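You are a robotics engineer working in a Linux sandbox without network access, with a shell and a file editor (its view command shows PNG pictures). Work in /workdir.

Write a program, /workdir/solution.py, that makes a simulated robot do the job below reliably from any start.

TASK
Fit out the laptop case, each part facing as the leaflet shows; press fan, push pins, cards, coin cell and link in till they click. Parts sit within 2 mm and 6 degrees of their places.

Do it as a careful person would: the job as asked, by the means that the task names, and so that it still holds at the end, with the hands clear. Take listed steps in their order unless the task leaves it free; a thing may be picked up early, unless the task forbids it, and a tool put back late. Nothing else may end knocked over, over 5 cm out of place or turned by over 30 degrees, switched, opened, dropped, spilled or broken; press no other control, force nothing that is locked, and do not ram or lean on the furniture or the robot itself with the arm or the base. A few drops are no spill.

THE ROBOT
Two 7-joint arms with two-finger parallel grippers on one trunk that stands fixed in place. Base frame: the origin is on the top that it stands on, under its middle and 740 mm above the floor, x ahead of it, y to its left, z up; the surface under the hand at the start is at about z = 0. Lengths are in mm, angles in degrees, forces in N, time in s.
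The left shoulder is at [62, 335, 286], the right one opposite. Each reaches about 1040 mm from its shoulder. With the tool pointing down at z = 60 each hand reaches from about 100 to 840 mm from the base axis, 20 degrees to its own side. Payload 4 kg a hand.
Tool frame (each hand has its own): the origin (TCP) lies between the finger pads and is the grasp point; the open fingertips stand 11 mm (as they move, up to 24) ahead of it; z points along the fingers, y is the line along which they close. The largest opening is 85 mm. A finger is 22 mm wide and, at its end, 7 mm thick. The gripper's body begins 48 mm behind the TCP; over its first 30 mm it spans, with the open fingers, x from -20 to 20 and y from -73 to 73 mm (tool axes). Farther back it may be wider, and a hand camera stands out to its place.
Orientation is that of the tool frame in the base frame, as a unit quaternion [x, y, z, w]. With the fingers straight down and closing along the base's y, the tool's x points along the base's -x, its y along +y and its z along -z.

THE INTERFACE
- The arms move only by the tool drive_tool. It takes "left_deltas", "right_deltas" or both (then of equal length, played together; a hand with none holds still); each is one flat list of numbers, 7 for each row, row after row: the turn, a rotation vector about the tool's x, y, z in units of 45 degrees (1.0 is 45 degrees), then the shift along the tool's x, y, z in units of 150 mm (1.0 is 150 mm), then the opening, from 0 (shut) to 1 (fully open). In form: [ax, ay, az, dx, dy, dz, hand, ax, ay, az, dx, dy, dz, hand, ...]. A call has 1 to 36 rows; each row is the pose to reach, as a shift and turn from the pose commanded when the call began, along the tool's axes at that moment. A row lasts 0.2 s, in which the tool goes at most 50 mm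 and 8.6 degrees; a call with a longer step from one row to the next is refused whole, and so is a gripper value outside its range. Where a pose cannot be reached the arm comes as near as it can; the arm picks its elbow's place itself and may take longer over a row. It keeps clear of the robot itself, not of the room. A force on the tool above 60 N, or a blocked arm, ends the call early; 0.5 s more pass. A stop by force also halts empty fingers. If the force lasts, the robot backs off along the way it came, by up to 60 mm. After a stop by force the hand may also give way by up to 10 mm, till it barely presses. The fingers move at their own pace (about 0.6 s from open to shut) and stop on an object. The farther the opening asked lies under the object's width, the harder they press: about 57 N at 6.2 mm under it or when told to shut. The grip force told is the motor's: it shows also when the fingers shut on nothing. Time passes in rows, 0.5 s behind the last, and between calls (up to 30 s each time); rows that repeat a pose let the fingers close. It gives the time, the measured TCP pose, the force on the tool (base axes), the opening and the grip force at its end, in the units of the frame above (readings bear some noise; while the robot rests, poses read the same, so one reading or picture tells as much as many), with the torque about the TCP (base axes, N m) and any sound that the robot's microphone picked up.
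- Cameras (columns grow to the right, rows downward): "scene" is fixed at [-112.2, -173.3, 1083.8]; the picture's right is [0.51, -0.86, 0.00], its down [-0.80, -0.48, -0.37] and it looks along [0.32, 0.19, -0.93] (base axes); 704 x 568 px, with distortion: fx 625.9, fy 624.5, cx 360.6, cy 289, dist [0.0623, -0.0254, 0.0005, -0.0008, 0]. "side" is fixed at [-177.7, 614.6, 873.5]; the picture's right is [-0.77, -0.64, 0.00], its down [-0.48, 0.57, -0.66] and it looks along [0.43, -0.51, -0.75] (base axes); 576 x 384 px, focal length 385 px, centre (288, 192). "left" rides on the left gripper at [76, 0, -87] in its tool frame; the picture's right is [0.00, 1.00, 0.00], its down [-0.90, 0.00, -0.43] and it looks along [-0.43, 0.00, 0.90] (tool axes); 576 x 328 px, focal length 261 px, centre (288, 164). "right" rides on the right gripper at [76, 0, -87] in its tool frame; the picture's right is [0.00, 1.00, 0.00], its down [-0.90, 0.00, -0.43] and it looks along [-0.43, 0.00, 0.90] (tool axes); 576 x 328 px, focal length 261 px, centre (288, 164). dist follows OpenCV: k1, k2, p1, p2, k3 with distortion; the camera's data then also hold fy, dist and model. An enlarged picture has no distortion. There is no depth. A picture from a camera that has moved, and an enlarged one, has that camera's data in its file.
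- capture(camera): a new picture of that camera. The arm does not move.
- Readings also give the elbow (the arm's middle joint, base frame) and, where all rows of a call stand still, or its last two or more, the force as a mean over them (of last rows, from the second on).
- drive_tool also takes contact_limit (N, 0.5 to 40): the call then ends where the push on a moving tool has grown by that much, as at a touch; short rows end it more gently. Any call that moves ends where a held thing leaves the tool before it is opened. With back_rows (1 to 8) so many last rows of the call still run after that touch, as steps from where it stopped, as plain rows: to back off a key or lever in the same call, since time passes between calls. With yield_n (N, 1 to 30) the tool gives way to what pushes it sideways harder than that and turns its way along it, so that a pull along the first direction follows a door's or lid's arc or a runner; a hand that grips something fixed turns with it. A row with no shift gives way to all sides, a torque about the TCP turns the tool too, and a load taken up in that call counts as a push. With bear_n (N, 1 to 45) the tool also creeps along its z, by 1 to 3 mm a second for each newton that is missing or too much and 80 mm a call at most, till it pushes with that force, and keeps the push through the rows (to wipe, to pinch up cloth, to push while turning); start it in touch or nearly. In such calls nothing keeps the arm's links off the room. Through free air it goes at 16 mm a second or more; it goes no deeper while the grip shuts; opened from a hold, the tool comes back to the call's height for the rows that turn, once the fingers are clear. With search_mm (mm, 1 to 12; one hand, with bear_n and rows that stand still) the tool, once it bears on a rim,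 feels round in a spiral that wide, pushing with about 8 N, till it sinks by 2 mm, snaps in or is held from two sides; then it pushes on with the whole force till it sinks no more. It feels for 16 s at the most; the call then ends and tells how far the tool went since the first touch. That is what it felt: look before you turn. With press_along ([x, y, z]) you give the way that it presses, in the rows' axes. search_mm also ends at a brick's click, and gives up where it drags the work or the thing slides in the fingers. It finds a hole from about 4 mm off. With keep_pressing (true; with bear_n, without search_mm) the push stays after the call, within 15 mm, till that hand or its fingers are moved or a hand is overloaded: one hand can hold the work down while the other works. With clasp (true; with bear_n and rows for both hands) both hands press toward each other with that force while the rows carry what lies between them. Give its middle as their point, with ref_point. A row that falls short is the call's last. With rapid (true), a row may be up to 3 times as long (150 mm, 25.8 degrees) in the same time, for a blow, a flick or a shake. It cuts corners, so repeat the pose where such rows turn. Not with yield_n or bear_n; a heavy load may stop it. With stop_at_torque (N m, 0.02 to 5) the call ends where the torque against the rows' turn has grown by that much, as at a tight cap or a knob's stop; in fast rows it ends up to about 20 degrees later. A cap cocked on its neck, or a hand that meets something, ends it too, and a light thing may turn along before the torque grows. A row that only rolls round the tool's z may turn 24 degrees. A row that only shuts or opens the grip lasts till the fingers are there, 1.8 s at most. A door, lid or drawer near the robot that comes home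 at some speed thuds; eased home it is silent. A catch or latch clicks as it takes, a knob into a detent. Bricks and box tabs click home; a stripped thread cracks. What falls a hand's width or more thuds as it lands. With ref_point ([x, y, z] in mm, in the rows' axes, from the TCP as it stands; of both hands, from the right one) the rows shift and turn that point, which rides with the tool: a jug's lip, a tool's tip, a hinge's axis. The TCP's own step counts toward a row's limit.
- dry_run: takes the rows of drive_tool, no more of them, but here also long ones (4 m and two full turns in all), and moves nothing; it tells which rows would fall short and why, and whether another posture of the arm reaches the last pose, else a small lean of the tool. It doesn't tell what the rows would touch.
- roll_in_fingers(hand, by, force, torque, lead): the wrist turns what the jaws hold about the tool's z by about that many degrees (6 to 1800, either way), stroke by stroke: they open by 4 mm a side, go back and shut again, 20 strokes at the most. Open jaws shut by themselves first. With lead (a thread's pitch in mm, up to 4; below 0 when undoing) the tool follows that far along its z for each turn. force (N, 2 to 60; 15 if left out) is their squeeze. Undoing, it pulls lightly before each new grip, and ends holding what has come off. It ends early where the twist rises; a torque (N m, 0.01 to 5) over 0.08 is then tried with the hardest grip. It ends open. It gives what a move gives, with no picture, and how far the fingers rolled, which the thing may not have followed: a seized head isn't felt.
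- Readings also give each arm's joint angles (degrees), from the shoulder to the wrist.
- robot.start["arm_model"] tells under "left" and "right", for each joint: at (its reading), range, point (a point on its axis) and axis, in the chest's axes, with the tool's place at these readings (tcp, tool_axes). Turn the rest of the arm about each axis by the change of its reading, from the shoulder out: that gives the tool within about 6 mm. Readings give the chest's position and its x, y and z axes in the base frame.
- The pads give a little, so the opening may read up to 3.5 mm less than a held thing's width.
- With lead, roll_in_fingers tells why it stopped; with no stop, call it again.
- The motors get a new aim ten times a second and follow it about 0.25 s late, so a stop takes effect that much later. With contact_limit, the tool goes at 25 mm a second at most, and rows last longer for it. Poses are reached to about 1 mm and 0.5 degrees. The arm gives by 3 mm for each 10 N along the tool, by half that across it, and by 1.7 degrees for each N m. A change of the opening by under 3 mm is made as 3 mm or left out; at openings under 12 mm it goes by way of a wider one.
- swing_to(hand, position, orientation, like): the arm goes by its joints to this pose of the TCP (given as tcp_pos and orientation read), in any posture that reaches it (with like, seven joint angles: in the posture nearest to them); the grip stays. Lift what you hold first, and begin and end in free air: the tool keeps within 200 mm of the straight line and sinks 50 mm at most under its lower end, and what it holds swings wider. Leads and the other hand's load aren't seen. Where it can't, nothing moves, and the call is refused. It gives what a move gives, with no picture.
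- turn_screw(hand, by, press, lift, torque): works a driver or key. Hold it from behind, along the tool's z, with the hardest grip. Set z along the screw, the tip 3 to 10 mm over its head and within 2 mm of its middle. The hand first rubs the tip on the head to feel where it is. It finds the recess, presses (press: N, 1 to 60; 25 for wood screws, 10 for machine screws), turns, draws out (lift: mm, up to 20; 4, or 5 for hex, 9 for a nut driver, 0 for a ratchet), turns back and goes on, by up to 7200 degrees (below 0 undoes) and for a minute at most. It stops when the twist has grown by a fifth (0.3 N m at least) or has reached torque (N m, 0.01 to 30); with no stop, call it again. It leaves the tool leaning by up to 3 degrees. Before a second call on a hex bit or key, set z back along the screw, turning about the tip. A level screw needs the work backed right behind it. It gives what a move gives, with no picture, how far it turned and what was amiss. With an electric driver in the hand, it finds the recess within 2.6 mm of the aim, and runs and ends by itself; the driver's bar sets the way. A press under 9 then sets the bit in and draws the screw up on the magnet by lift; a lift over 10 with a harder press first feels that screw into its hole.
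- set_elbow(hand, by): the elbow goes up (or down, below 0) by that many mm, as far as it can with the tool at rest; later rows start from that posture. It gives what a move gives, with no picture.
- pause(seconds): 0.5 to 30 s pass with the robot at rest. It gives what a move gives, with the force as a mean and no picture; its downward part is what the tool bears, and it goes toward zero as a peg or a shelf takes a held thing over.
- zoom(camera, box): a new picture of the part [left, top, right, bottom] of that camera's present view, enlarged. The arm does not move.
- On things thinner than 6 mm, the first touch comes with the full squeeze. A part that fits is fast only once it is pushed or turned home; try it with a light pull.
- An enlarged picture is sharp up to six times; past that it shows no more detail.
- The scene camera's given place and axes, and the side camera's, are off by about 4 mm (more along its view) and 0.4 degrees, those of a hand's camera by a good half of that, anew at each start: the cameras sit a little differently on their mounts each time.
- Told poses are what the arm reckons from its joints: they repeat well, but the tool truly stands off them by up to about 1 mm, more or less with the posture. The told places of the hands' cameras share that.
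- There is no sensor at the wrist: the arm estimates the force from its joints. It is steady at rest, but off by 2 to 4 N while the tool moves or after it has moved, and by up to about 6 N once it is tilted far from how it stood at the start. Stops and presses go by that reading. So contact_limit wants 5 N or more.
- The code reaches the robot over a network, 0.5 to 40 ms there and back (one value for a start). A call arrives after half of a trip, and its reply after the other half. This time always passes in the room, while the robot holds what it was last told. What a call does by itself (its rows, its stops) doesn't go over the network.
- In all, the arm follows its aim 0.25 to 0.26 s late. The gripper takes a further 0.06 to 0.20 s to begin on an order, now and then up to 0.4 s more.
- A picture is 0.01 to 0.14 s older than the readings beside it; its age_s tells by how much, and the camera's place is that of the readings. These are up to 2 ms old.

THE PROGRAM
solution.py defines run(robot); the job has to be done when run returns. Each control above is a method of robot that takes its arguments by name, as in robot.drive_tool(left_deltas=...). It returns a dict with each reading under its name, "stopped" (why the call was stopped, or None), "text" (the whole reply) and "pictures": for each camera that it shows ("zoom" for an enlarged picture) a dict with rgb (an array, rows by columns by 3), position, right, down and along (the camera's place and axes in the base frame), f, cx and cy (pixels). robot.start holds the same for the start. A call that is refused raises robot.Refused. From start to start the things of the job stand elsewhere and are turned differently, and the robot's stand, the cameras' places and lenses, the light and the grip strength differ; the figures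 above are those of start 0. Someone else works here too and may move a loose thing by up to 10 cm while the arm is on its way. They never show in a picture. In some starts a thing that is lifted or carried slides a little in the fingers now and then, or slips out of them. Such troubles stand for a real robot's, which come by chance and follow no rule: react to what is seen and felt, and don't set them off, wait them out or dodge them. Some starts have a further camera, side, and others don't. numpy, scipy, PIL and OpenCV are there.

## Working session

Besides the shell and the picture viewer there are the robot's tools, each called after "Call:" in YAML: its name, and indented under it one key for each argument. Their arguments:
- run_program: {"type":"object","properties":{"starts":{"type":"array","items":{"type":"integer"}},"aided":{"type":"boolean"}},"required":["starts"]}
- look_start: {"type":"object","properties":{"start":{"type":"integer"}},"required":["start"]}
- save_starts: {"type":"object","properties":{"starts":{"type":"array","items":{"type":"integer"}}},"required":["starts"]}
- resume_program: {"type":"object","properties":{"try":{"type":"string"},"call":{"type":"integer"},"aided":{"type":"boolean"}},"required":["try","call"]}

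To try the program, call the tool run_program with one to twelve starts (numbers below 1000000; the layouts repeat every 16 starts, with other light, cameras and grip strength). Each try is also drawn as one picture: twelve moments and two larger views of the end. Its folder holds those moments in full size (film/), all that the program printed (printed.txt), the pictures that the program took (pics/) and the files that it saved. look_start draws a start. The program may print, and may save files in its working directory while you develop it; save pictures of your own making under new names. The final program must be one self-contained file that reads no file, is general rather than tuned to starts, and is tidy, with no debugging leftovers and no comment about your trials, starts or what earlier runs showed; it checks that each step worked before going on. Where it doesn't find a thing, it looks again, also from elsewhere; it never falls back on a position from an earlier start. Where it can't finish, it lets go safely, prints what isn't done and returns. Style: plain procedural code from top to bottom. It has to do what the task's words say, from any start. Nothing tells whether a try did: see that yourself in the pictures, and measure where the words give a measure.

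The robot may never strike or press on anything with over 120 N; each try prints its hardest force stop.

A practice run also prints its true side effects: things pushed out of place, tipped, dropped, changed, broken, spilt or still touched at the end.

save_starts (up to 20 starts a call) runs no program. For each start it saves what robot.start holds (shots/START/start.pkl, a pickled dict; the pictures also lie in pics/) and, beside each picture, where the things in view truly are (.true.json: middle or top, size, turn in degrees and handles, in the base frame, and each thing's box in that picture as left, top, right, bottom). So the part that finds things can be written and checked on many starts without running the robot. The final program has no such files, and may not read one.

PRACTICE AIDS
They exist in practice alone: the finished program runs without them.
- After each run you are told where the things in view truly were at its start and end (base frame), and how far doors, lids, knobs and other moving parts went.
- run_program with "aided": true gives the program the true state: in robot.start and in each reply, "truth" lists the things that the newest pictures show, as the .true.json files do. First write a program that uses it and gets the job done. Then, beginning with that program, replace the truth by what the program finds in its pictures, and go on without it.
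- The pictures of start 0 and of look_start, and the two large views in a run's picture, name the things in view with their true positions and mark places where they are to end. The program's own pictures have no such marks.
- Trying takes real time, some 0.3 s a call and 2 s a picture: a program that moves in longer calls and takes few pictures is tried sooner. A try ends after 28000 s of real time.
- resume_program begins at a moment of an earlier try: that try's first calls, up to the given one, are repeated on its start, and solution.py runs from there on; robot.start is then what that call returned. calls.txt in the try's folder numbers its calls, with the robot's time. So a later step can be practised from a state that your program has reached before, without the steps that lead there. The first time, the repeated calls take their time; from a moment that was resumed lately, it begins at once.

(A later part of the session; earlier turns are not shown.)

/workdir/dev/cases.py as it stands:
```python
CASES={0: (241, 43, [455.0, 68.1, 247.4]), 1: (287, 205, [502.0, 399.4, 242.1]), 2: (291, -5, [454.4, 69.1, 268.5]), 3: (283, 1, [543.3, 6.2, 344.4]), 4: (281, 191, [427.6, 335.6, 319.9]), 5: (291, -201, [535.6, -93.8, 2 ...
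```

```bash
cd /workdir; ls; wc -l src/*.py dev/*.py; cat src/a_head.py src/b_shapes.py
```

```text
dev
pics
runs
shots
solution.py
src
start0
   89 src/a_head.py
  196 src/b_shapes.py
  206 src/c_arm.py
  117 src/d_see.py
   61 dev/ba.py
   46 dev/ba2.py
   33 dev/base.py
   23 dev/cal.py
    1 dev/cases.py
   16 dev/e1.py
   17 dev/e2.py
   22 dev/e3.py
   56 dev/e4.py
   26 dev/e5.py
  167 dev/kin.py
   38 dev/lib.py
   47 dev/mk.py
   44 dev/models.py
   38 dev/parts.py
    6 dev/parts0.py
   28 dev/pv.py
   20 dev/rp.py
  116 dev/see.py
   87 dev/shapes.py
   46 dev/t1.py
   26 dev/t2.py
   25 dev/util.py
 1597 total
"""Fits out the laptop case in the leaflet's order, guided by the hand cameras.

Every thing is a small model of convex bodies. Models are found in overview pictures, fitted to the edges
of close pictures, and then picked, set on their seats, pressed and checked one after the other.
Lengths are in mm and angles in degrees; poses are 4 x 4 matrices in the base frame.
"""
import cv2
import numpy as np
from numpy.linalg import inv, norm
from scipy.spatial import ConvexHull
from scipy.spatial.transform import Rotation

S = {}
SIDE = {'left': 1, 'right': -1}
OTHER = {'left': 'right', 'right': 'left'}


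class Failed(Exception):
    """A step did not work; the caller looks again and tries anew."""


# ---------------------------------------------------------------- poses

def turn(axis, degrees=1.0):
    return cv2.Rodrigues(np.asarray(axis, float) * np.radians(degrees))[0]


def rotvec(R):
    return Rotation.from_matrix(R).as_rotvec(degrees=True)


def frame(R=np.eye(3), p=(0, 0, 0)):
    T = np.eye(4)
    T[:3, :3], T[:3, 3] = R, p
    return T


def shift(x, y, z):
    return frame(p=(x, y, z))


def rx(a):
    return frame(turn((1, 0, 0), a))


def ry(a):
    return frame(turn((0, 1, 0), a))


def rz(a):
    return frame(turn((0, 0, 1), a))


def apply(T, P):
    return np.asarray(P, float) @ T[:3, :3].T + T[:3, 3]


def gap(A, B):
    """The shift and the turn that lead from pose A to pose B, in A's axes."""
    D = inv(A) @ B
    return np.r_[D[:3, 3], rotvec(D[:3, :3])]


def nudge(d):
    return frame(turn(d[3:]), d[:3])


def unit(v):
    return v / (norm(v, axis=-1, keepdims=True) + 1e-9)


def heading(v):
    return np.degrees(np.arctan2(v[1], v[0]))


def lean(T):
    """How far a pose's z is from upright."""
    return np.degrees(np.arccos(np.clip(T[2, 2], -1, 1)))


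def raised(T, by):
    return shift(0, 0, by) @ T


def pointing(yaw, tilt=0.0):
    """A tool that points down with its camera toward yaw; a tilt above 0 swings the fingers toward the camera."""
    return rz(yaw) @ ry(-tilt) @ rx(180)


# ---------------------------------------------------------------- models

def solid(points, colour, crisp=True):
    """A convex body with its planes and edges. Only a crisp body shows edges inside its outline."""
    points = np.asarray(points, float)
    hull = ConvexHull(points)
    planes, face = np.unique(hull.equations.round(4) + 0.0, axis=0, return_inverse=True)
    edges = []
    for i, (corners, neighbours) in enumerate(zip(hull.simplices, hull.neighbors)):
        for k, j in enumerate(neighbours):
            if i < j and face[i] != face[j]:
                one, other = planes[face[i], :3], planes[face[j], :3]
                edges.append([*points[np.delete(corners, k)].ravel(), *one, *other, crisp and one @ other < 0.75])
    return dict(points=points, planes=planes, edges=np.array(edges), colour=colour)


def oblong(x, y, w, d):
    return np.array([(-w, -d), (w, -d), (w, d), (-w, d)]) / 2 + (x, y)


def circle(x, y, r, n=24):
    a = np.arange(n) * 2 * np.pi / n
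    return np.c_[np.cos(a), np.sin(a)] * r * (1 + 3.3 / n ** 2) + (x, y)


def rounded(w, d, radii):
    """An oblong with its corners rounded, counterclockwise from the upper right one."""
    corners = []
    for k, (corner, r) in enumerate(zip(((1, 1), (-1, 1), (-1, -1), (1, -1)), radii)):
        a = np.radians(90 * k + np.linspace(0, 90, 5))
        corners.append(np.multiply(corner, (w / 2 - r, d / 2 - r)) + r * np.c_[np.cos(a), np.sin(a)])
    return np.vstack(corners)


def level(outline, z):
    return np.c_[outline, np.full(len(outline), z)]


def prism(outline, z0, z1, colour):
    return solid(np.r_[level(outline, z0), level(outline, z1)], colour)


def lathed(x, y, rings, colour, n=24):
    return solid(np.vstack([level(circle(x, y, r, n), z) for r, z in rings]), colour, False)


def box(x, y, w, d, z0, z1, colour, bevel=0.0):
    if not bevel:
        return prism(oblong(x, y, w, d), z0, z1, colour)
    b = 2 * bevel
    rings = [(w - b, d - b, z) for z in (z0, z1)]
    rings += [(w - u, d - v, z) for u, v in ((0, b), (b, 0)) for z in (z0 + bevel, z1 - bevel)]
    return solid(np.vstack([level(oblong(x, y, u, v), z) for u, v, z in rings]), colour, False)


def mark(outline, z, colour):
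    """A print, or the rim of a hole, on a level face."""
    points, up = level(outline, z), np.tile((0, 0, 1, 0, 0, 1, 1), (len(outline), 1))
    return dict(prism(outline, z - 0.2, z + 0.01, colour), edges=np.c_[points, np.roll(points, 1, 0), up])


def lug(x, y, facing, length, z0, z1, colour):
    """A chamfered guide whose inner face is at (x, y) and looks along the given angle."""
    side = [(0, z0), (-2, z0), (-2, z1), (-1.2, z1), (0, z1 - 1.6)]
    points = [(u, v, z) for u, z in side for v in (-length / 2, length / 2)]
    return solid(apply(shift(x, y, 0) @ rz(facing), points), colour)


def corner_lugs(x, y, w, d, play, inset, length, z0, z1, colour):
    lugs = []
    for u in (-1, 1):
        for v in (-1, 1):
            lugs.append(lug(x + u * (w / 2 + play), y + v * (d / 2 - inset), 90 + 90 * u, length, z0, z1, colour))
            lugs.append(lug(x + u * (w / 2 - inset), y + v * (d / 2 + play), -90 * v, length, z0, z1, colour))
    return lugs


def peg(x, y, top):
    return lathed(x, y, ((1.6, FLOOR), (1.6, top - 2), (0.6, top)), 'dark', 12)


def model(solids):
    joined = {key: np.vstack([s[key] for s in solids]) for key in ('points', 'planes', 'edges')}
    return dict(joined, solids=solids, first=np.cumsum([0] + [len(s['planes']) for s in solids[:-1]]))


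FLOOR, BOARD = 11.0, 13.5


def case_solids():
    """The case in its jig: x to the right and y upward as in the leaflet, z from the bench."""
    s = [box(0, 0, 348, 240, 0, 8, 'orange'), box(0, 0, 316, 212, 8, FLOOR, 'grey'), box(0, 36, 176, 126, FLOOR, BOARD, 'dark')]
    for y in (75, 29):
        s += [box(18, y, 65.8, 27.8, BOARD, 15.3, 'dark'), box(18, y + 17.25, 55.7, 3.5, BOARD, 15.8, 'white')]
        s += corner_lugs(18, y, 68, 30, 0.25, 3, 5.1, BOARD, 18.1, 'white')
    s += [box(8, -11, 77.8, 19.8, BOARD, 15.3, 'dark'), box(50.45, -11, 4, 10, BOARD, 15.8, 'white')]
    s += corner_lugs(8, -11, 80, 22, 0.25, 3, 5.1, BOARD, 18.1, 'white')
    s += [prism(circle(-62, -5, 9.5), BOARD, 15.5, 'white')]
    s += [box(-58, 61, 23.9, 23.9, BOARD, 16.85, 'green'), mark(oblong(-58, 61, 12.1, 10.1), 16.95, 'metal')]
    s += [box(81.5, 9, 12, 12, 14.7, 16.5, 'white'), lug(73.7, 9, 0, 8.1, 14.7, 19.3, 'white')]
    s += [box(125, y, 39.7, d, FLOOR, 12.7, 'grey') for y, d in ((65, 7.7), (25, 19.6), (-7, 7.7))]
    s += [peg(110, y, 19.1) for y in (65, -7)]
    s += corner_lugs(-124.05, 19, 52, 52, 0.4, 4.5, 8, FLOOR, 16, 'grey')
    s += corner_lugs(0, -65, 84, 40, 0.35, 3.5, 6, FLOOR, 13.45, 'grey')
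    for u in (-1, 1):
        s += [prism(circle(-58, 61 + 23 * u, 5.05), BOARD, 17, 'yellow'), mark(circle(-58, 61 + 23 * u, 2.3), 17, 'dark')]
        s += [lug(-58, 61 + 30.35 * u, -90 * u, 10.1, BOARD, 20.05, 'white')]
        s += [lug(79.5, 9 + 7.3 * u, -90 * u, 6.1, 14.7, 19.3, 'white'), lug(-140.05, 61 + 8.5 * u, -90 * u, 8, FLOOR, 16, 'grey')]
        s += [peg(u * x, y, 18.7) for x, y in ((135, 88.5), (109, 88.5), (134, -37), (134, -93))]
        s += [box(72 * u, -65, 11.7, 39.7, FLOOR, 14.3, 'grey'), lug(98.5 * u, -81, 90 + 90 * u, 14, FLOOR, 19, 'grey')]
        s += [box(158 * u, 0, 4, 210, 8, 20, 'dark', 0.6), box(0, 106 * u, 320, 4, 8, 20, 'dark', 0.6)]
        for v in (-1, 1):
            s += [lug(-62 + 7.25 * u, -5 + 7.25 * v, heading((-u, -v)), 5, BOARD, 17.8, 'white')]
            s += [lug(-58 + 16.35 * u, 61 + 25 * v, 90 + 90 * u, 6.1, BOARD, 20.05, 'white')]
            s += [lug(84 * u, -65 + 27.5 * v, -90 * v, 14, FLOOR, 19, 'grey')]
            s += [box(165.3 * u, 95 * v, 6.55, 26.1, 8, 15.05, 'white'), box(146.5 * u, 113.8 * v, 26.1, 6.55, 8, 15.05, 'white')]
    return s


def port_solids():
    s = [box(0, 0, 44, 84, 0, 1.6, 'green'), box(-7, 11.2, 19.9, 27.9, 1.6, 3.7, 'dark'), box(-7, 28.5, 10, 3.5, 1.6, 4.1, 'white')]
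    s += corner_lugs(-7, 11.2, 22, 30, 0.3, 3, 5.1, 1.6, 6.55, 'white')
    s += [box(-14.5, -20, 12, 12, 1.6, 3.8, 'white'), lug(-6.7, -20, 180, 8.1, 1.6, 6.6, 'white')]
    s += [lug(-12.5, -20 + 7.3 * v, -90 * v, 6.1, 1.6, 6.6, 'white') for v in (-1, 1)]
    s += [box(16.2, y, 11.9, 13.8, 1.6, 7.4, 'metal') for y in (-26.4, 0, 26.4)]
    return s + [mark(circle(-15, y, 2.05), 1.6, 'hole') for y in (-36, 36)]


SHAPES = {name: model(solids) for name, solids in dict(
    case=case_solids(),
    port=port_solids(),
    leaflet=[solid(apply(rx(59.3), box(0, 149, 424, 298, -2, 0, 'white')['points']), 'white', False)],
    speaker=[box(0, 0, 21.9, 44, 0, 8.9, 'black', 1.2), mark(oblong(0, 0, 14.1, 28.1), 9.1, 'metal'),
             mark(oblong(0, 0, 8, 20), 9.12, 'black')]
    + [s for y in (-28, 28) for s in (prism(circle(0, y, 6.2), 0, 4, 'blue'), mark(circle(0, y, 2), 4, 'hole'))],
    hinge=[box(0, 3.5, 39.6, 17.8, 0, 2, 'metal', 0.3), box(0, 1.2, 13.9, 13.1, 2, 8.6, 'metal'),
           solid([(x, y, z) for x in (-19.9, 19.9) for y, z in circle(9.85, 5, 3.5)], 'dark')]
    + [mark(circle(x, 0, 2.35), 2, 'hole') for x in (-13, 13)],
    touchpad=[box(0, 0, 84, 40, 0, 1.6, 'blue'), box(0, 0, 6, 24, 1.6, 3.4, 'white')]
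    + [box(x, 0, 14.1, 14.1, 1.6, 2.9, 'dark') for x in (-18, 18)],
    fan=[prism(rounded(52, 52, (1, 1, 5, 5)), 0, 8.8, 'black'), mark(oblong(0, 23.45, 50, 5), 9, 'yellow'),
         mark(circle(0, -2.05, 7.85), 9.1, 'metal')],
    sink=[box(0, 0, 31.6, 59.8, 0, 2, 'metal', 0.3), mark(oblong(0, 0, 26.1, 26.1), 2.1, 'orange'),
          box(-40.1, 0, 104.1, 10, 2.4, 5.7, 'orange', 0.8), box(-66, 0, 51.7, 15.8, -5.9, 2.4, 'orange')]
    + [mark(circle(0, y, 2.8), 2, 'hole') for y in (-23, 23)],
    pin=[lathed(0, 0, ((5.3, 0), (5.5, 0.2), (5.5, 7.8), (5.3, 8)), 'white'),
         lathed(0, 0, ((2.05, 0), (2.05, -4.2), (1.05, -5.8)), 'white', 16)],
    memory=[box(0, 0, 68, 30, 0, 1.6, 'green'), mark(oblong(-0.2, 13.35, 65.3, 3.2), 1.6, 'yellow')]
    + [box(x, -1.95, 12, 16, 1.6, 4.1, 'dark') for x in (-24, -8, 8, 24)],
    coin=[lathed(0, 0, ((9.6, 0), (9.9, 0.3), (9.9, 2.9), (9.6, 3.2)), 'metal', 32),
          mark(oblong(0, 0, 8, 1.7), 3.2, 'dark'), mark(oblong(0, 0, 1.7, 8), 3.2, 'dark')],
    storage=[box(0, 0, 80.1, 22, 0, 1.6, 'red'), mark(oblong(38.2, 0.2, 3.5, 19.2), 1.6, 'yellow'),
             box(20, 0, 14, 14, 1.6, 3.9, 'dark'), box(-13.55, 0, 38.1, 15.1, 1.6, 4.1, 'white')],
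    link=[box(0, 0, 44, 13.9, 0, 3.3, 'orange')] + [box(x, 0, 12, 11.9, 3.3, 5.6, 'black') for x in (-14.5, 14.5)],
    radio=[box(0, 0, 22.1, 30, 0, 1.6, 'blue'), mark(oblong(-0.2, 13.35, 19.3, 3.2), 1.6, 'yellow'),
           box(0, -2.85, 19, 21, 1.6, 4.1, 'metal')],
    battery=[box(0, 0, 195.9, 53.6, 0, 6, 'black', 0.6), box(107, 17.4, 5.6, 9.7, 1.4, 5, 'white'),
             mark(oblong(64.1, 18.4, 60, 15.9), 6.3, 'black')]
    + [mark(oblong(x, -7.3, 87.6, 38.4), 6, 'metal') for x in (-51.05, 51.05)]).items()}


def tip_z(opening):
    """How far the fingertips stand ahead of the TCP."""
    return np.sqrt(57.49 ** 2 - (opening / 2 - 5.7) ** 2) - 33.0


def finger_solids(opening):
    """In the tool's frame: the two layers of each finger's pad, and last the two links that carry them."""
    outline = rounded(22, 37.5, (6, 6, 0.5, 0.5)) + (0, tip_z(opening) - 18.75)
    layers = [(s * (opening / 2 + a), s * (opening / 2 + b)) for a, b in ((0, 1.55), (1.55, 6.6)) for s in (-1, 1)]
    pads = [solid([(x, y, z) for x, z in outline for y in ys], 'dark') for ys in layers]
    return pads + [box(0, s * (opening / 2 + 15), 30, 34, -70, tip_z(opening) - 33, 'dark') for s in (-1, 1)]


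def crossings(shape, points, eye):
    """For each point and each body: where the line from the point (0) to the eye (1) enters and leaves it."""
    planes = shape['planes'].astype(np.float32)
    at_point = np.float32(points) @ planes[:, :3].T + planes[:, 3] + 0.06
    slope = np.float32(eye - points) @ planes[:, :3].T
    t = -at_point / np.where(np.abs(slope) < 1e-6, 1e-6, slope)
    enter = np.maximum.reduceat(np.where(slope < -1e-6, t, 0), shape['first'], axis=1).clip(0)
    leave = np.minimum.reduceat(np.where(slope < -1e-6, 1, t), shape['first'], axis=1)
    return enter, leave


def hidden(shape, T, points, eye):
    enter, leave = crossings(shape, apply(inv(T), points), apply(inv(T), eye))
    return (enter < leave).any(1)


def distances(shape, T, points):
    """How far each point is from a shape at the least; below 0 inside it."""
    beyond = apply(inv(T), points) @ shape['planes'][:, :3].T + shape['planes'][:, 3]
    return np.maximum.reduceat(beyond, shape['first'], axis=1).min(1)
```

```bash
cd /workdir; cat src/c_arm.py src/d_see.py
```

```text
# ---------------------------------------------------------------- the arms

CAMERA = frame(np.array([[0, -0.9029, -0.4299], [1, 0, 0], [0, -0.4299, 0.9029]]), (76.0, 0.0, -87.0))
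HAND_BALLS = np.array([(0, -50, -58, 24), (0, 0, -62, 22), (0, 50, -58, 24), (0, -25, -100, 34), (0, 25, -100, 34),
                       (0, 0, -130, 42), (0, 0, -180, 46), (84, 0, -98, 34), (58, -25, -168, 30), (58, 25, -168, 30)], float)
STAND_BALLS = np.array([(0, 0, 10, 52), (0, 0, 50, 45), (45, 0, 85, 36), (0, 0, 90, 38), (-50, 0, 85, 40), (-95, 0, 85, 40)]
                       + [(-0.28 * z + 22, 0, z, 30) for z in range(130, 900, 45)]
                       + [(55, y, z, 58) for y in (-330, 330) for z in range(10, 320, 50)], float)
CLUTTER = 24.0
CARRY = 38.0


def act(name, **arguments):
    try:
        S['now'] = {**S['now'], **getattr(S['robot'], name)(**arguments)}
    except S['robot'].Refused as refusal:
        raise Failed(f'{name} was refused: {refusal}')
    return S['now']


def tool(hand):
    return frame(Rotation.from_quat(S['now'][hand + '_orientation']).as_matrix(), S['now'][hand + '_tcp_pos'])


def joints(hand):
    return np.array(S['now'][hand + '_joint angles'], float)


def opening(hand):
    return S['now'][hand + '_opening']


def shoulder(hand):
    return np.array([60.0, 330.0 * SIDE[hand], 286.0])


def forward(hand, q):
    """The tool's pose, and each joint's place and axis, at these joint angles."""
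    arm = S['arm'][hand]
    R, p, points, axes = np.eye(3), S['chest'], [], []
    for at, point, axis, angle in zip(arm['at'], arm['point'], arm['axis'], q):
        points.append(R @ point + p)
        axes.append(R @ axis)
        R = R @ turn(axis, angle - at)
        p = points[-1] - R @ point
    return frame(R @ arm['tool_axes'].T, R @ arm['tcp'] + p), np.array(points), np.array(axes)


def posture(hand, T):
    """Joint angles for a pose with the elbow up, or None where it is out of reach or near a joint's end."""
    wrist = apply(T, (0, 0, -310)) - shoulder(hand)
    if not 248 < norm(wrist) < 715:
        return None
    bend = np.degrees(np.arccos((norm(wrist) ** 2 - 421 ** 2 - 314 ** 2) / (2 * 421 * 314)))
    rise = np.degrees(np.arctan2(norm(wrist[:2]), wrist[2]) - np.arcsin(314 * np.sin(np.radians(bend)) / norm(wrist)))
    q = np.array([-SIDE[hand] * heading(wrist), rise, 0, bend, 0, 0, 0])
    at, _, axes = forward(hand, q)
    basis = np.c_[np.cross(axes[5], axes[4]), axes[5], axes[4]]
    q[4:] = Rotation.from_matrix(basis.T @ T[:3, :3] @ at[:3, :3].T @ basis).as_euler('ZYZ', degrees=True)
    if abs(q[4]) > 90:
        q[4:] = q[4] + 180, -q[5], q[6] + 180
    for _ in range(8):
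        at, points, axes = forward(hand, q)
        miss = np.r_[(T[:3, 3] - at[:3, 3]) / 300, cv2.Rodrigues(T[:3, :3] @ at[:3, :3].T)[0].ravel()]
        if np.abs(miss).max() < 5e-3:
            q, limits = (q + 180) % 360 - 180, S['arm'][hand]['range']
            return q if min((q - limits[:, 0]).min(), (limits[:, 1] - q).min()) > 1.5 and abs(q[6]) < 168 else None
        J = np.c_[np.cross(axes, at[:3, 3] - points) / 300, axes].T * (1, 1, 0.1, 1, 1, 1, 1)
        q = q + np.degrees(J.T @ np.linalg.solve(J @ J.T + 1e-3 * np.eye(6), miss)) * (1, 1, 0.1, 1, 1, 1, 1)
    return None


def balls(hand, q):
    """The tool's pose, and balls (x, y, z, radius) that hold the hand and the arm from above the shoulder."""
    T, points, _ = forward(hand, q)
    links = np.r_[np.linspace(points[1], points[3], 7)[4:], np.linspace(points[3], points[5], 6)[1:],
                  np.linspace(points[5], points[6], 4)[1:3]]
    return T, np.r_[np.c_[apply(T, HAND_BALLS[:, :3]), HAND_BALLS[:, 3]], np.c_[links, np.full(len(links), 50)]]


def room_for(hand, these):
    """The least room between these balls and the walls, the leaflet, the robot's stand and the parked arm."""
    P, r = these[:, :3], these[:, 3]
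    fixed = np.r_[STAND_BALLS, S['parked'].get(OTHER[hand], np.zeros((0, 4))) + (0, 0, 0, 25)]
    room = [(norm(P[:, None] - fixed[:, :3], axis=2) - fixed[:, 3]).min(1),
            S['bench'][1, 0] - P[:, 0], P[:, 1] - S['bench'][0, 1] + 30, S['bench'][1, 1] + 30 - P[:, 1]]
    if S['leaflet'] is not None:
        x, y, z = apply(inv(S['leaflet']), P).T
        room.append(np.max([np.abs(x) - 212, -y, 0.51 * z - 0.86 * y, z - 258], axis=0) - 4)
    return (np.min(room, axis=0) - r).min()


def clearance(hand, q, width=30.0, load=None, travelling=False):
    """The least room around the arm; a travelling hand and its load also keep above what lies on the bench."""
    T, body = balls(hand, q)
    low = [(x, y * (width / 2 + 3), z, 5) for x in (-7, 7) for y in (-1, 1) for z in (tip_z(width) - 5, -10)]
    low = np.array(low) if load is None else np.r_[low, level(load, 0)]
    low[:, :3] = apply(T, low[:, :3])
    room = [room_for(hand, np.r_[body, low]), (body[:, 2] - body[:, 3]).min() - (CLUTTER if travelling else 4)]
    return min(room + [(low[:, 2] - low[:, 3]).min() - CLUTTER - 5] * travelling)


def reachable(hand, T, width=30.0, load=None):
    q = posture(hand, T)
    return q is not None and clearance(hand, q, width, load) > 0


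def drive(hand, poses, grip=None, **options):
    """Plays poses as rows of one call; grip is the opening to ask for, in mm."""
    S['grip'][hand] = S['grip'][hand] if grip is None else float(np.clip(grip / 85, 0, 1))
    steps = [gap(tool(hand), pose) for pose in poses]
    rows = [float(v) for d in steps for v in (*(d[3:] / 45), *(d[:3] / 150), S['grip'][hand])]
    return act('drive_tool', **{hand + '_deltas': rows}, **options)


def move(hand, T, grip=None, step=30.0, **options):
    """Goes straight to a pose. Tells why it was stopped, if it was."""
    A = tool(hand)
    d = gap(A, T)
    n = int(np.clip(max(norm(d[:3]) / step, norm(d[3:]) / 6) + 1, 1, 35))
    return drive(hand, [A @ nudge(d * min(k / n, 1)) for k in range(1, n + 2)], grip, **options)['stopped']


def set_fingers(hand, width):
    drive(hand, [tool(hand)] * 3, width)


def swing(hand, T, q):
    """Goes by the joints, in stretches short enough to be taken as they are."""
    start = joints(hand)
    n = int(np.abs(q - start)[:6].max() / 50) + 1
    for k in range(1, n + 1):
        like = start + (q - start) * k / n
        pose = T if k == n else forward(hand, like)[0]
        act('swing_to', hand=hand, position=pose[:3, 3].tolist(), like=like.tolist(),
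            orientation=Rotation.from_matrix(pose[:3, :3]).as_quat().tolist())
        if S['now']['stopped']:
            raise Failed('stopped on the way')


def way(hand, T, load):
    """The lowest clear way to a pose: where to rise to, and the poses and joint angles to swing through."""
    A, home = tool(hand), parking(hand)
    detours = [[]] + [[(via, posture(hand, via))] for via in (shift(*shoulder(hand)) @ shift(230, -130 * SIDE[hand], -70) @ pointing(0), home)]
    for detour in detours:
        for height in (0, 45, 65, 100, 160, 240, 330, 420):
            start, end = (raised(pose, max(height - pose[2, 3], 0)) for pose in (A, T))
            stops = detour + [(end, posture(hand, end))]
            chain = [posture(hand, start) if height > A[2, 3] + 1 else joints(hand)] + [q for _, q in stops]
            if all(q is not None for q in chain) and all(
                    clearance(hand, q, opening(hand), load, True) > 0
                    for one, other in zip(chain, chain[1:]) for q in np.linspace(one, other, 18)[1:]):
                return start, stops
    raise Failed('there is no clear way')


def travel(hand, T, load=None):
    """Goes to a pose: up, across and down, with the other arm parked."""
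    if not S['idle'][OTHER[hand]]:
        park(OTHER[hand])
    S['idle'][hand] = False
    start, stops = way(hand, T, load)
    if start[2, 3] > tool(hand)[2, 3] + 1 and move(hand, start):
        raise Failed('stopped on the way up')
    for pose, q in stops:
        swing(hand, pose, q)
    if norm(gap(tool(hand), T)) > 1.5 and move(hand, T) or norm(gap(tool(hand), T)) > 6:
        raise Failed('stopped on the way down')


def parking(hand):
    """A folded pose above the arm's base, turned as far outward as the walls allow."""
    for angle in (90, 70, 50, 30, 10, -10):
        T = shift(*shoulder(hand)) @ rz(SIDE[hand] * angle) @ shift(190, 0, 170) @ pointing(0)
        P = balls(hand, posture(hand, T))[1]
        if (SIDE[hand] * (P[:, 1] - S['bench'][int(hand == 'left'), 1]) + P[:, 3]).max() < 0:
            break
    return T


def park(hand):
    other, S['idle'][OTHER[hand]] = S['idle'][OTHER[hand]], True
    try:
        travel(hand, parking(hand))
    finally:
        S['idle'][OTHER[hand]] = other
    S['idle'][hand] = True


def set_bench(corners):
    """Notes the bench's least and greatest x and y, and where the arms then park."""
    S['bench'] = np.array(corners, float)
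    S['parked'] = {hand: balls(hand, posture(hand, parking(hand)))[1] for hand in SIDE}


def wake(robot):
    arms = {hand: {key: np.array(value, float) for key, value in robot.start['arm_model'][hand].items()} for hand in SIDE}
    for arm in arms.values():
        arm['axis'] = unit(arm['axis'])
    S.clear()
    S.update(robot=robot, now=robot.start, arm=arms, chest=np.array(robot.start['chest position'], float), leaflet=None,
             grip=dict.fromkeys(SIDE, 1.0), idle=dict.fromkeys(SIDE, True), random=np.random.default_rng(0),
             fix=dict.fromkeys(SIDE, np.eye(4)), placed={}, views=[])
    set_bench([(-100, -430), (650, 430)])


# ---------------------------------------------------------------- pictures and fitting

def project(view, P):
    c = (P - view['T'][:3, 3]) @ view['T'][:3, :3]
    return c[..., :2] / np.maximum(c[..., 2:], 1) * view['f'] + view['c']


def inside(view, uv, margin=3):
    return ((uv > margin) & (uv < np.array(view['rgb'].shape[1::-1]) - 1 - margin)).all(-1)


def sample(image, uv):
    uv = np.float32(uv)
    return cv2.remap(image, uv[..., 0], uv[..., 1], cv2.INTER_LINEAR, borderMode=cv2.BORDER_REPLICATE)


def make_view(hand, picture):
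    axes = Rotation.from_matrix(np.c_[picture['right'], picture['down'], picture['along']]).as_matrix()
    rgb = cv2.GaussianBlur(np.float32(picture['rgb']), (0, 0), 0.8)
    return dict(T=frame(axes, picture['position']) @ S['fix'][hand], f=picture['f'], c=np.array([picture['cx'], picture['cy']]) - 0.5,
                rgb=rgb, grain=max(0.75 * np.median(np.abs(rgb[::3, 2:] - rgb[::3, :-2])), 0.3), tool=tool(hand),
                blockers=[(model(finger_solids(opening(hand))), tool(hand))])


def zoom(hand, middle, half_width):
    half = np.clip(half_width, 48, 288) * np.array([1, 164 / 288])
    middle = np.clip(middle, half, (576, 328) - half)
    box_ = [float(v) for v in (*(middle - half), *(middle + half))]
    return make_view(hand, act('zoom', camera=hand, box=box_)['pictures']['zoom'])


def look(hand, points, margin=8.0):
    """The most enlarged picture that holds these points, with a margin in mm."""
    camera = dict(T=tool(hand) @ CAMERA @ S['fix'][hand], f=261.4, c=np.array([288, 164]))
    uv = np.clip(project(camera, points), 0, (576, 328))
    half = np.ptp(uv, axis=0) / 2 + margin * camera['f'] / norm(points.mean(0) - camera['T'][:3, 3])
    return zoom(hand, (uv.min(0) + uv.max(0)) / 2, max(half[0], half[1] * 288 / 164))


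def edge_points(shape, eye, spacing):
    """Points on those edges of a shape that show toward the eye, and the edges' directions, in the shape's frame."""
    e = shape['edges']
    to_eye = eye - e[:, :3]
    one, other = (e[:, 6:9] * to_eye).sum(1) > 0, (e[:, 9:12] * to_eye).sum(1) > 0
    shown = np.flatnonzero((one != other) | (one & other & (e[:, 12] > 0)))
    along = e[shown, 3:6] - e[shown, :3]
    length = norm(np.cross(along, unit(to_eye[shown])), axis=1) + 1e-9
    ends = np.cumsum(length)
    at = np.arange(spacing / 2, ends[-1], spacing)
    k = np.searchsorted(ends, at)
    return e[shown[k], 3:6] - along[k] * ((ends[k] - at) / length[k])[:, None], unit(along[k])


def seen_points(shape, T, view, most=900):
    eye = view['T'][:3, 3]
    spacing = 4 * max(norm(apply(T, shape['points'].mean(0)) - eye), 100) / view['f']
    points, along = edge_points(shape, apply(inv(T), eye), spacing)
    keep = np.flatnonzero(inside(view, project(view, apply(T, points)), 6))
    keep = keep[np.linspace(0, len(keep) - 1, min(len(keep), most)).astype(int)]
    for other, pose in [(shape, T)] + [b for b in view['blockers'] if b[0] is not shape]:
        keep = keep[~hidden(other, pose, apply(T, points[keep]), eye)] if len(keep) else keep
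    return points[keep], along[keep]


def find_edges(view, P, along, reach):
    """Looks across each projected edge for the likeliest step in colour: normals, offsets in pixels and weights."""
    uv = project(view, P)
    tangent = unit(project(view, P + 0.1 * along) - uv)
    normal = tangent[:, ::-1] * (1, -1)
    t = np.arange(-np.ceil(2.5 * reach) - 2, np.ceil(2.5 * reach) + 2.1, 0.5)
    across = uv[:, None] + t[:, None] * normal[:, None]
    profile = sum(sample(view['rgb'], across + side * tangent[:, None]) for side in (-2, 0, 2)) / 3
    step = norm(profile[:, 4:] - profile[:, :-4], axis=2) / 3.46
    mid, t = step[:, 1:-1], t[3:-3]
    strength = mid ** 2 / (mid ** 2 + (3 * view['grain'] + 0.5) ** 2) * (mid / (mid + 10)) ** 0.3
    strength *= (mid >= step[:, :-2]) & (mid > step[:, 2:])
    k, rows = (strength * np.exp(-0.5 * (t / reach) ** 2)).argmax(1), np.arange(len(P))
    a, b, c = step[rows, k], step[rows, k + 1], step[rows, k + 2]
    offset = t[k] + 0.25 * np.clip((c - a) / np.maximum(2 * b - a - c, 1e-6), -1, 1)
    return normal, offset, strength[rows, k] * inside(view, uv)


def pixel_rates(view, P, normal):
    """How far each point's picture moves along its normal for a shift of the point by 1 mm along x, y and z."""
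    R = view['T'][:3, :3]
    c = (P - view['T'][:3, 3]) @ R
    return (np.c_[normal, -(normal * c[:, :2]).sum(1) / c[:, 2]] * view['f'] / c[:, 2:]) @ R.T


def fit(shape, T, views, spread, reach=1.5, prior=None):
    """Refines a shape's pose until its edges lie on the pictures' edges.

    spread: how far it may stray from the prior (3 shifts, 3 turns); reach: the first search width in mm.
    Gives the pose and the share of its edges that each picture bears out."""
    prior = T if prior is None else prior
    stiffness = 1 / np.asarray(spread, float) ** 2
    for n, width in enumerate(np.r_[reach, reach, np.geomspace(reach, 0.15, 6), 0.15]):
        if n % 3 == 0:
            samples = [seen_points(shape, T, view) for view in views]
        H, g, shares = np.diag(stiffness), stiffness * gap(T, prior), []
        for view, (points, along) in zip(views, samples):
            if len(points) < 12:
                shares.append(0.0)
                continue
            P = apply(T, points)
            scale = view['f'] / norm(P.mean(0) - view['T'][:3, 3])
            pixels = max(width * scale, 1.0)
            normal, offset, weight = find_edges(view, P, along @ T[:3, :3].T, pixels)
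            shares.append(float(np.mean(np.minimum(weight / 0.5, 1) * (np.abs(offset) < max(1.0, 0.3 * scale)))))
            rate = pixel_rates(view, P, normal) @ T[:3, :3]
            J = np.c_[rate, np.radians(np.cross(points, rate))]
            weight = weight / (1 + (offset / pixels) ** 2) ** 2 / max(1.0, 0.15 * scale, pixels / 3) ** 2
            H, g = H + J.T @ (J * weight[:, None]), g + J.T @ (weight * offset)
        T = T @ nudge(np.linalg.solve(H, g))
    return T, np.array(shares)
```

```bash
cd /workdir; cat dev/lib.py dev/t1.py dev/cal.py dev/util.py; ls runs
```

```text
import glob, json, pickle, time, sys
sys.path.insert(0,'/workdir/dev')
exec(''.join(open(f).read() for f in sorted(glob.glob('/workdir/src/*.py'))))
from util import show, sheet
np.set_printoptions(precision=2,suppress=True,linewidth=170)
class Fake:
    class Refused(Exception): pass
    def __init__(s,k): s.start=pickle.load(open(f'/workdir/shots/{k}/start.pkl','rb')) if isinstance(k,int) else k
def truth(k):
    out={}
    for f in glob.glob(f'/workdir/shots/{k}/pics/*.true.json'):
        for t in json.load(open(f))['things']: out[(t['name'],tuple(t['centre']))]=t
    return list(out.values())
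def draw(view,items,scale=1,gain=1.0):
    im=cv2.resize(np.clip(view['rgb']*gain,0,255).astype(np.uint8),None,fx=scale,fy=scale,interpolation=cv2.INTER_CUBIC)
    for shape,T in items:
        p,a=seen_points(shape,T,view,2500)
        if len(p)==0: continue
        P=apply(T,p); n,off,w=find_edges(view,P,a@T[:3,:3].T,1.5)
        for (u,v),f,ww in zip((project(view,P)+.5)*scale-.5,off,w):
            im[int(round(v)),int(round(u))]=(0,255,0) if abs(f)<1 and ww>.25 else (255,0,255)
    return im
exec(open('/workdir/dev/cases.py').read())
def fake_act(name,**a):
    now=dict(S['now'],stopped=None,text='')
    def put(h,T,q):
        now[h+'_tcp_pos']=T[:3,3].tolist(); now[h+'_orientation']=Rotation.from_matrix(T[:3,:3]).as_quat().tolist(); now[h+'_joint angles']=list(q)
    if name=='swing_to':
        put(a['hand'],frame(Rotation.from_quat(a['orientation']).as_matrix(),a['position']),a['like']); now['clock']+=1
    if name=='drive_tool':
        h='left' if 'left_deltas' in a else 'right'; r=np.array(a[h+'_deltas'][-7:]); T=tool(h)@nudge(np.r_[r[3:6]*150,r[:3]*45]); q=posture(h,T)
        put(h,T,joints(h) if q is None else q); now[h+'_opening']=r[6]*85
    if name=='zoom': now['pictures']={'zoom':dict(rgb=np.zeros((328,576,3)),right=[1,0,0],down=[0,1,0],along=[0,0,1],position=[0,0,0],f=1,cx=0,cy=0)}
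    S['now']=now; return now
def logged(run):
    log,start=pickle.load(open(f'/workdir/runs/{run}/log.pkl','rb')); wake(Fake(start)); return log
def view_of(l):
    S['now']=l['now']; return make_view(l['hand'],l['pic'])
import pickle
def vantage(point, height, offsets):
    hands = sorted(SIDE, key=lambda h: norm(point[:2] - shoulder(h)[:2]))
    for offset in offsets:
        for hand in hands:
            for yaw in (0, 180):
                eye = point + (*offset, height)
                z = unit(point - eye)
                x = unit(np.cross(z, apply(rz(yaw), (-1, 0, 0))))
                T = frame(np.c_[x, np.cross(z, x), z] , eye)
                T = (T if (T @ inv(CAMERA))[:3, 0] @ apply(rz(yaw), (1, 0, 0)) > 0 else T @ rz(180)) @ rx(-13) @ inv(CAMERA)
                q = posture(hand, T)
                if q is not None and clearance(hand, q, 85, None, True) > 15:
                    return hand, T
    raise Failed('no vantage')
def run(robot):
    wake(robot)
    log=[]
    for hand in SIDE:
        T=tool(hand); move(hand, raised(T, max(400-T[2,3],0)))
    for hand in sorted(SIDE, key=lambda h: -SIDE[h]*tool(h)[1,3]):
        T=parking(hand); swing(hand,T,posture(hand,T));
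    def rec(tag,hand,pic): log.append(dict(tag=tag,hand=hand,pic=pic,now={k:v for k,v in S['now'].items() if k not in('pictures','truth')}))
    def zm(tag,hand,mid,half):
        zoom(hand,mid,half); rec(tag,hand,S['now']['pictures']['zoom'])
    c=CASES[min(CASES,key=lambda k:norm(np.array(CASES[k][2])-robot.start['left_tcp_pos']))]
    hand,T=vantage(np.array([290,0,0.]),600,[(0,0),(0,60)]); travel(hand,T); zm('wide',hand,(288,164),288)
    cx,cy=c[:2]
    set_bench([(cx-390,cy-650),(cx+410,cy+650)]); S['leaflet']=shift(cx+170,cy,0)@rz(-90)
    rings=[(0,0)]+[(r*np.cos(a),r*np.sin(a)) for r in (70,140,220) for a in np.arange(8)*np.pi/4]
    todo=[]
    for dy in (400,0,-400):
        for dx in (-230,10,250):
            p=np.array([cx+dx,cy+dy,0.]); todo.append((*vantage(p,500,rings),p))
    for h in SIDE:
        gs=[30,50,65]
        for hand,T,p in todo:
            if hand!=h: continue
            travel(hand,T); zm(('over',p),hand,(288,100),165)
            if gs:
                set_fingers(hand,gs.pop(0)); o=opening(hand)
                look(hand,apply(tool(hand),[(x,y*(o/2+7),z) for x in(-11,11) for y in(-1,1) for z in (tip_z(o),-10)]),4); rec('fingers',hand,S['now']['pictures']['zoom'])
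        T=shift(cx,cy,200)@pointing(-SIDE[h]*45)
        travel(h,T); look(h,apply(shift(cx,cy,12),level(oblong(0,0,240,348),0))); rec('case',h,S['now']['pictures']['zoom'])
    print(S['now']['clock'])
    pickle.dump((log,{k:v for k,v in robot.start.items() if k!='pictures'}),open('log.pkl','wb'))
import sys,os; sys.path.insert(0,'/workdir/dev')
exec(open('/workdir/dev/lib.py').read())
def pads(o):
    m=model(finger_solids(o)[:4]); e=m['edges']
    keep=np.maximum(e[:,2],e[:,5])>tip_z(o)-30
    return dict(m,edges=e[keep])
for run in sys.argv[1:]:
    L=logged(run); k=int(run.split('start')[1])
    for h in SIDE:
        ds=[]
        for l in L:
            if l['hand']==h and l['tag']=='fingers':
                v=view_of(l); v['blockers']=[]; o=opening(h)
                T=v['T']@inv(CAMERA)
                best=max((fit(pads(o),T@shift(*d),[v],(3,3,4,.3,.3,.4),2.5,T) for d in [(0,0,0),(2,0,-3),(-2,0,3)]),key=lambda r:r[1][0])
                d=gap(T@shift(0,0,12),best[0]@shift(0,0,12)); ds.append(d)
                print(run,h,o,d,best[1],gap(tool(h),T))
        for l in L:
            if l['hand']==h and l['tag']=='case':
                S['fix'][h]=inv(CAMERA)@shift(0,0,12)@inv(nudge(np.median(ds,0)))@shift(0,0,-12)@CAMERA
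                v=view_of(l); T=shift(*CASES[k%16][:2],0)@rz(-90)
                T,s=fit(SHAPES['case'],T,[v],(10,10,3,.5,.5,2),8); T,s=fit(SHAPES['case'],T,[v],(10,10,3,.5,.5,2),1.5)
                print('   case',T[:3,3],rotvec((T@rz(90))[:3,:3]),s)
import numpy as np, cv2, json, glob, pickle, os
from scipy.spatial.transform import Rotation as Rot
def load(path):
    d=json.load(open(path[:-4]+'.json'))
    for k in('position','right','down','along'): d[k]=np.array(d[k],float)
    d['rgb']=cv2.imread(path)[...,::-1].copy()
    return d
def proj(pic,P):
    d=np.asarray(P,float)-pic['position']
    z=d@pic['along']; x=d@pic['right']/z; y=d@pic['down']/z
    if 'dist' in pic:
        k1,k2,p1,p2,k3=pic['dist']; r2=x*x+y*y; s=1+k1*r2+k2*r2**2+k3*r2**3
        x,y=x*s+2*p1*x*y+p2*(r2+2*x*x), y*s+p1*(r2+2*y*y)+2*p2*x*y
    return np.stack([pic['cx']+pic['f']*x,pic['cy']+pic.get('fy',pic['f'])*y],-1)
def back(pic,uv,z):
    uv=np.asarray(uv,float)
    x=(uv[...,0]-pic['cx'])/pic['f']; y=(uv[...,1]-pic['cy'])/pic.get('fy',pic['f'])
    d=pic['along']+x[...,None]*pic['right']+y[...,None]*pic['down']
    return pic['position']+d*((z-pic['position'][2])/d[...,2])[...,None]
def show(path,rgb): cv2.imwrite(path,np.ascontiguousarray(rgb[...,::-1]))
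def sheet(ims,cols):
    h=max(i.shape[0] for i in ims); w=max(i.shape[1] for i in ims)
    rows=(len(ims)+cols-1)//cols; out=np.zeros((rows*h,cols*w,3),np.uint8)
    for k,i in enumerate(ims): out[k//cols*h:k//cols*h+i.shape[0],k%cols*w:k%cols*w+i.shape[1]]=i
    return out
002_start0
003_start0
005_start0
006_start0
006_start1
006_start5
007_start0
008_start0
008_start5
009_start4
009_start5
010_start0
010_start10
010_start2
010_start3
010_start4
010_start5
011_start3
```

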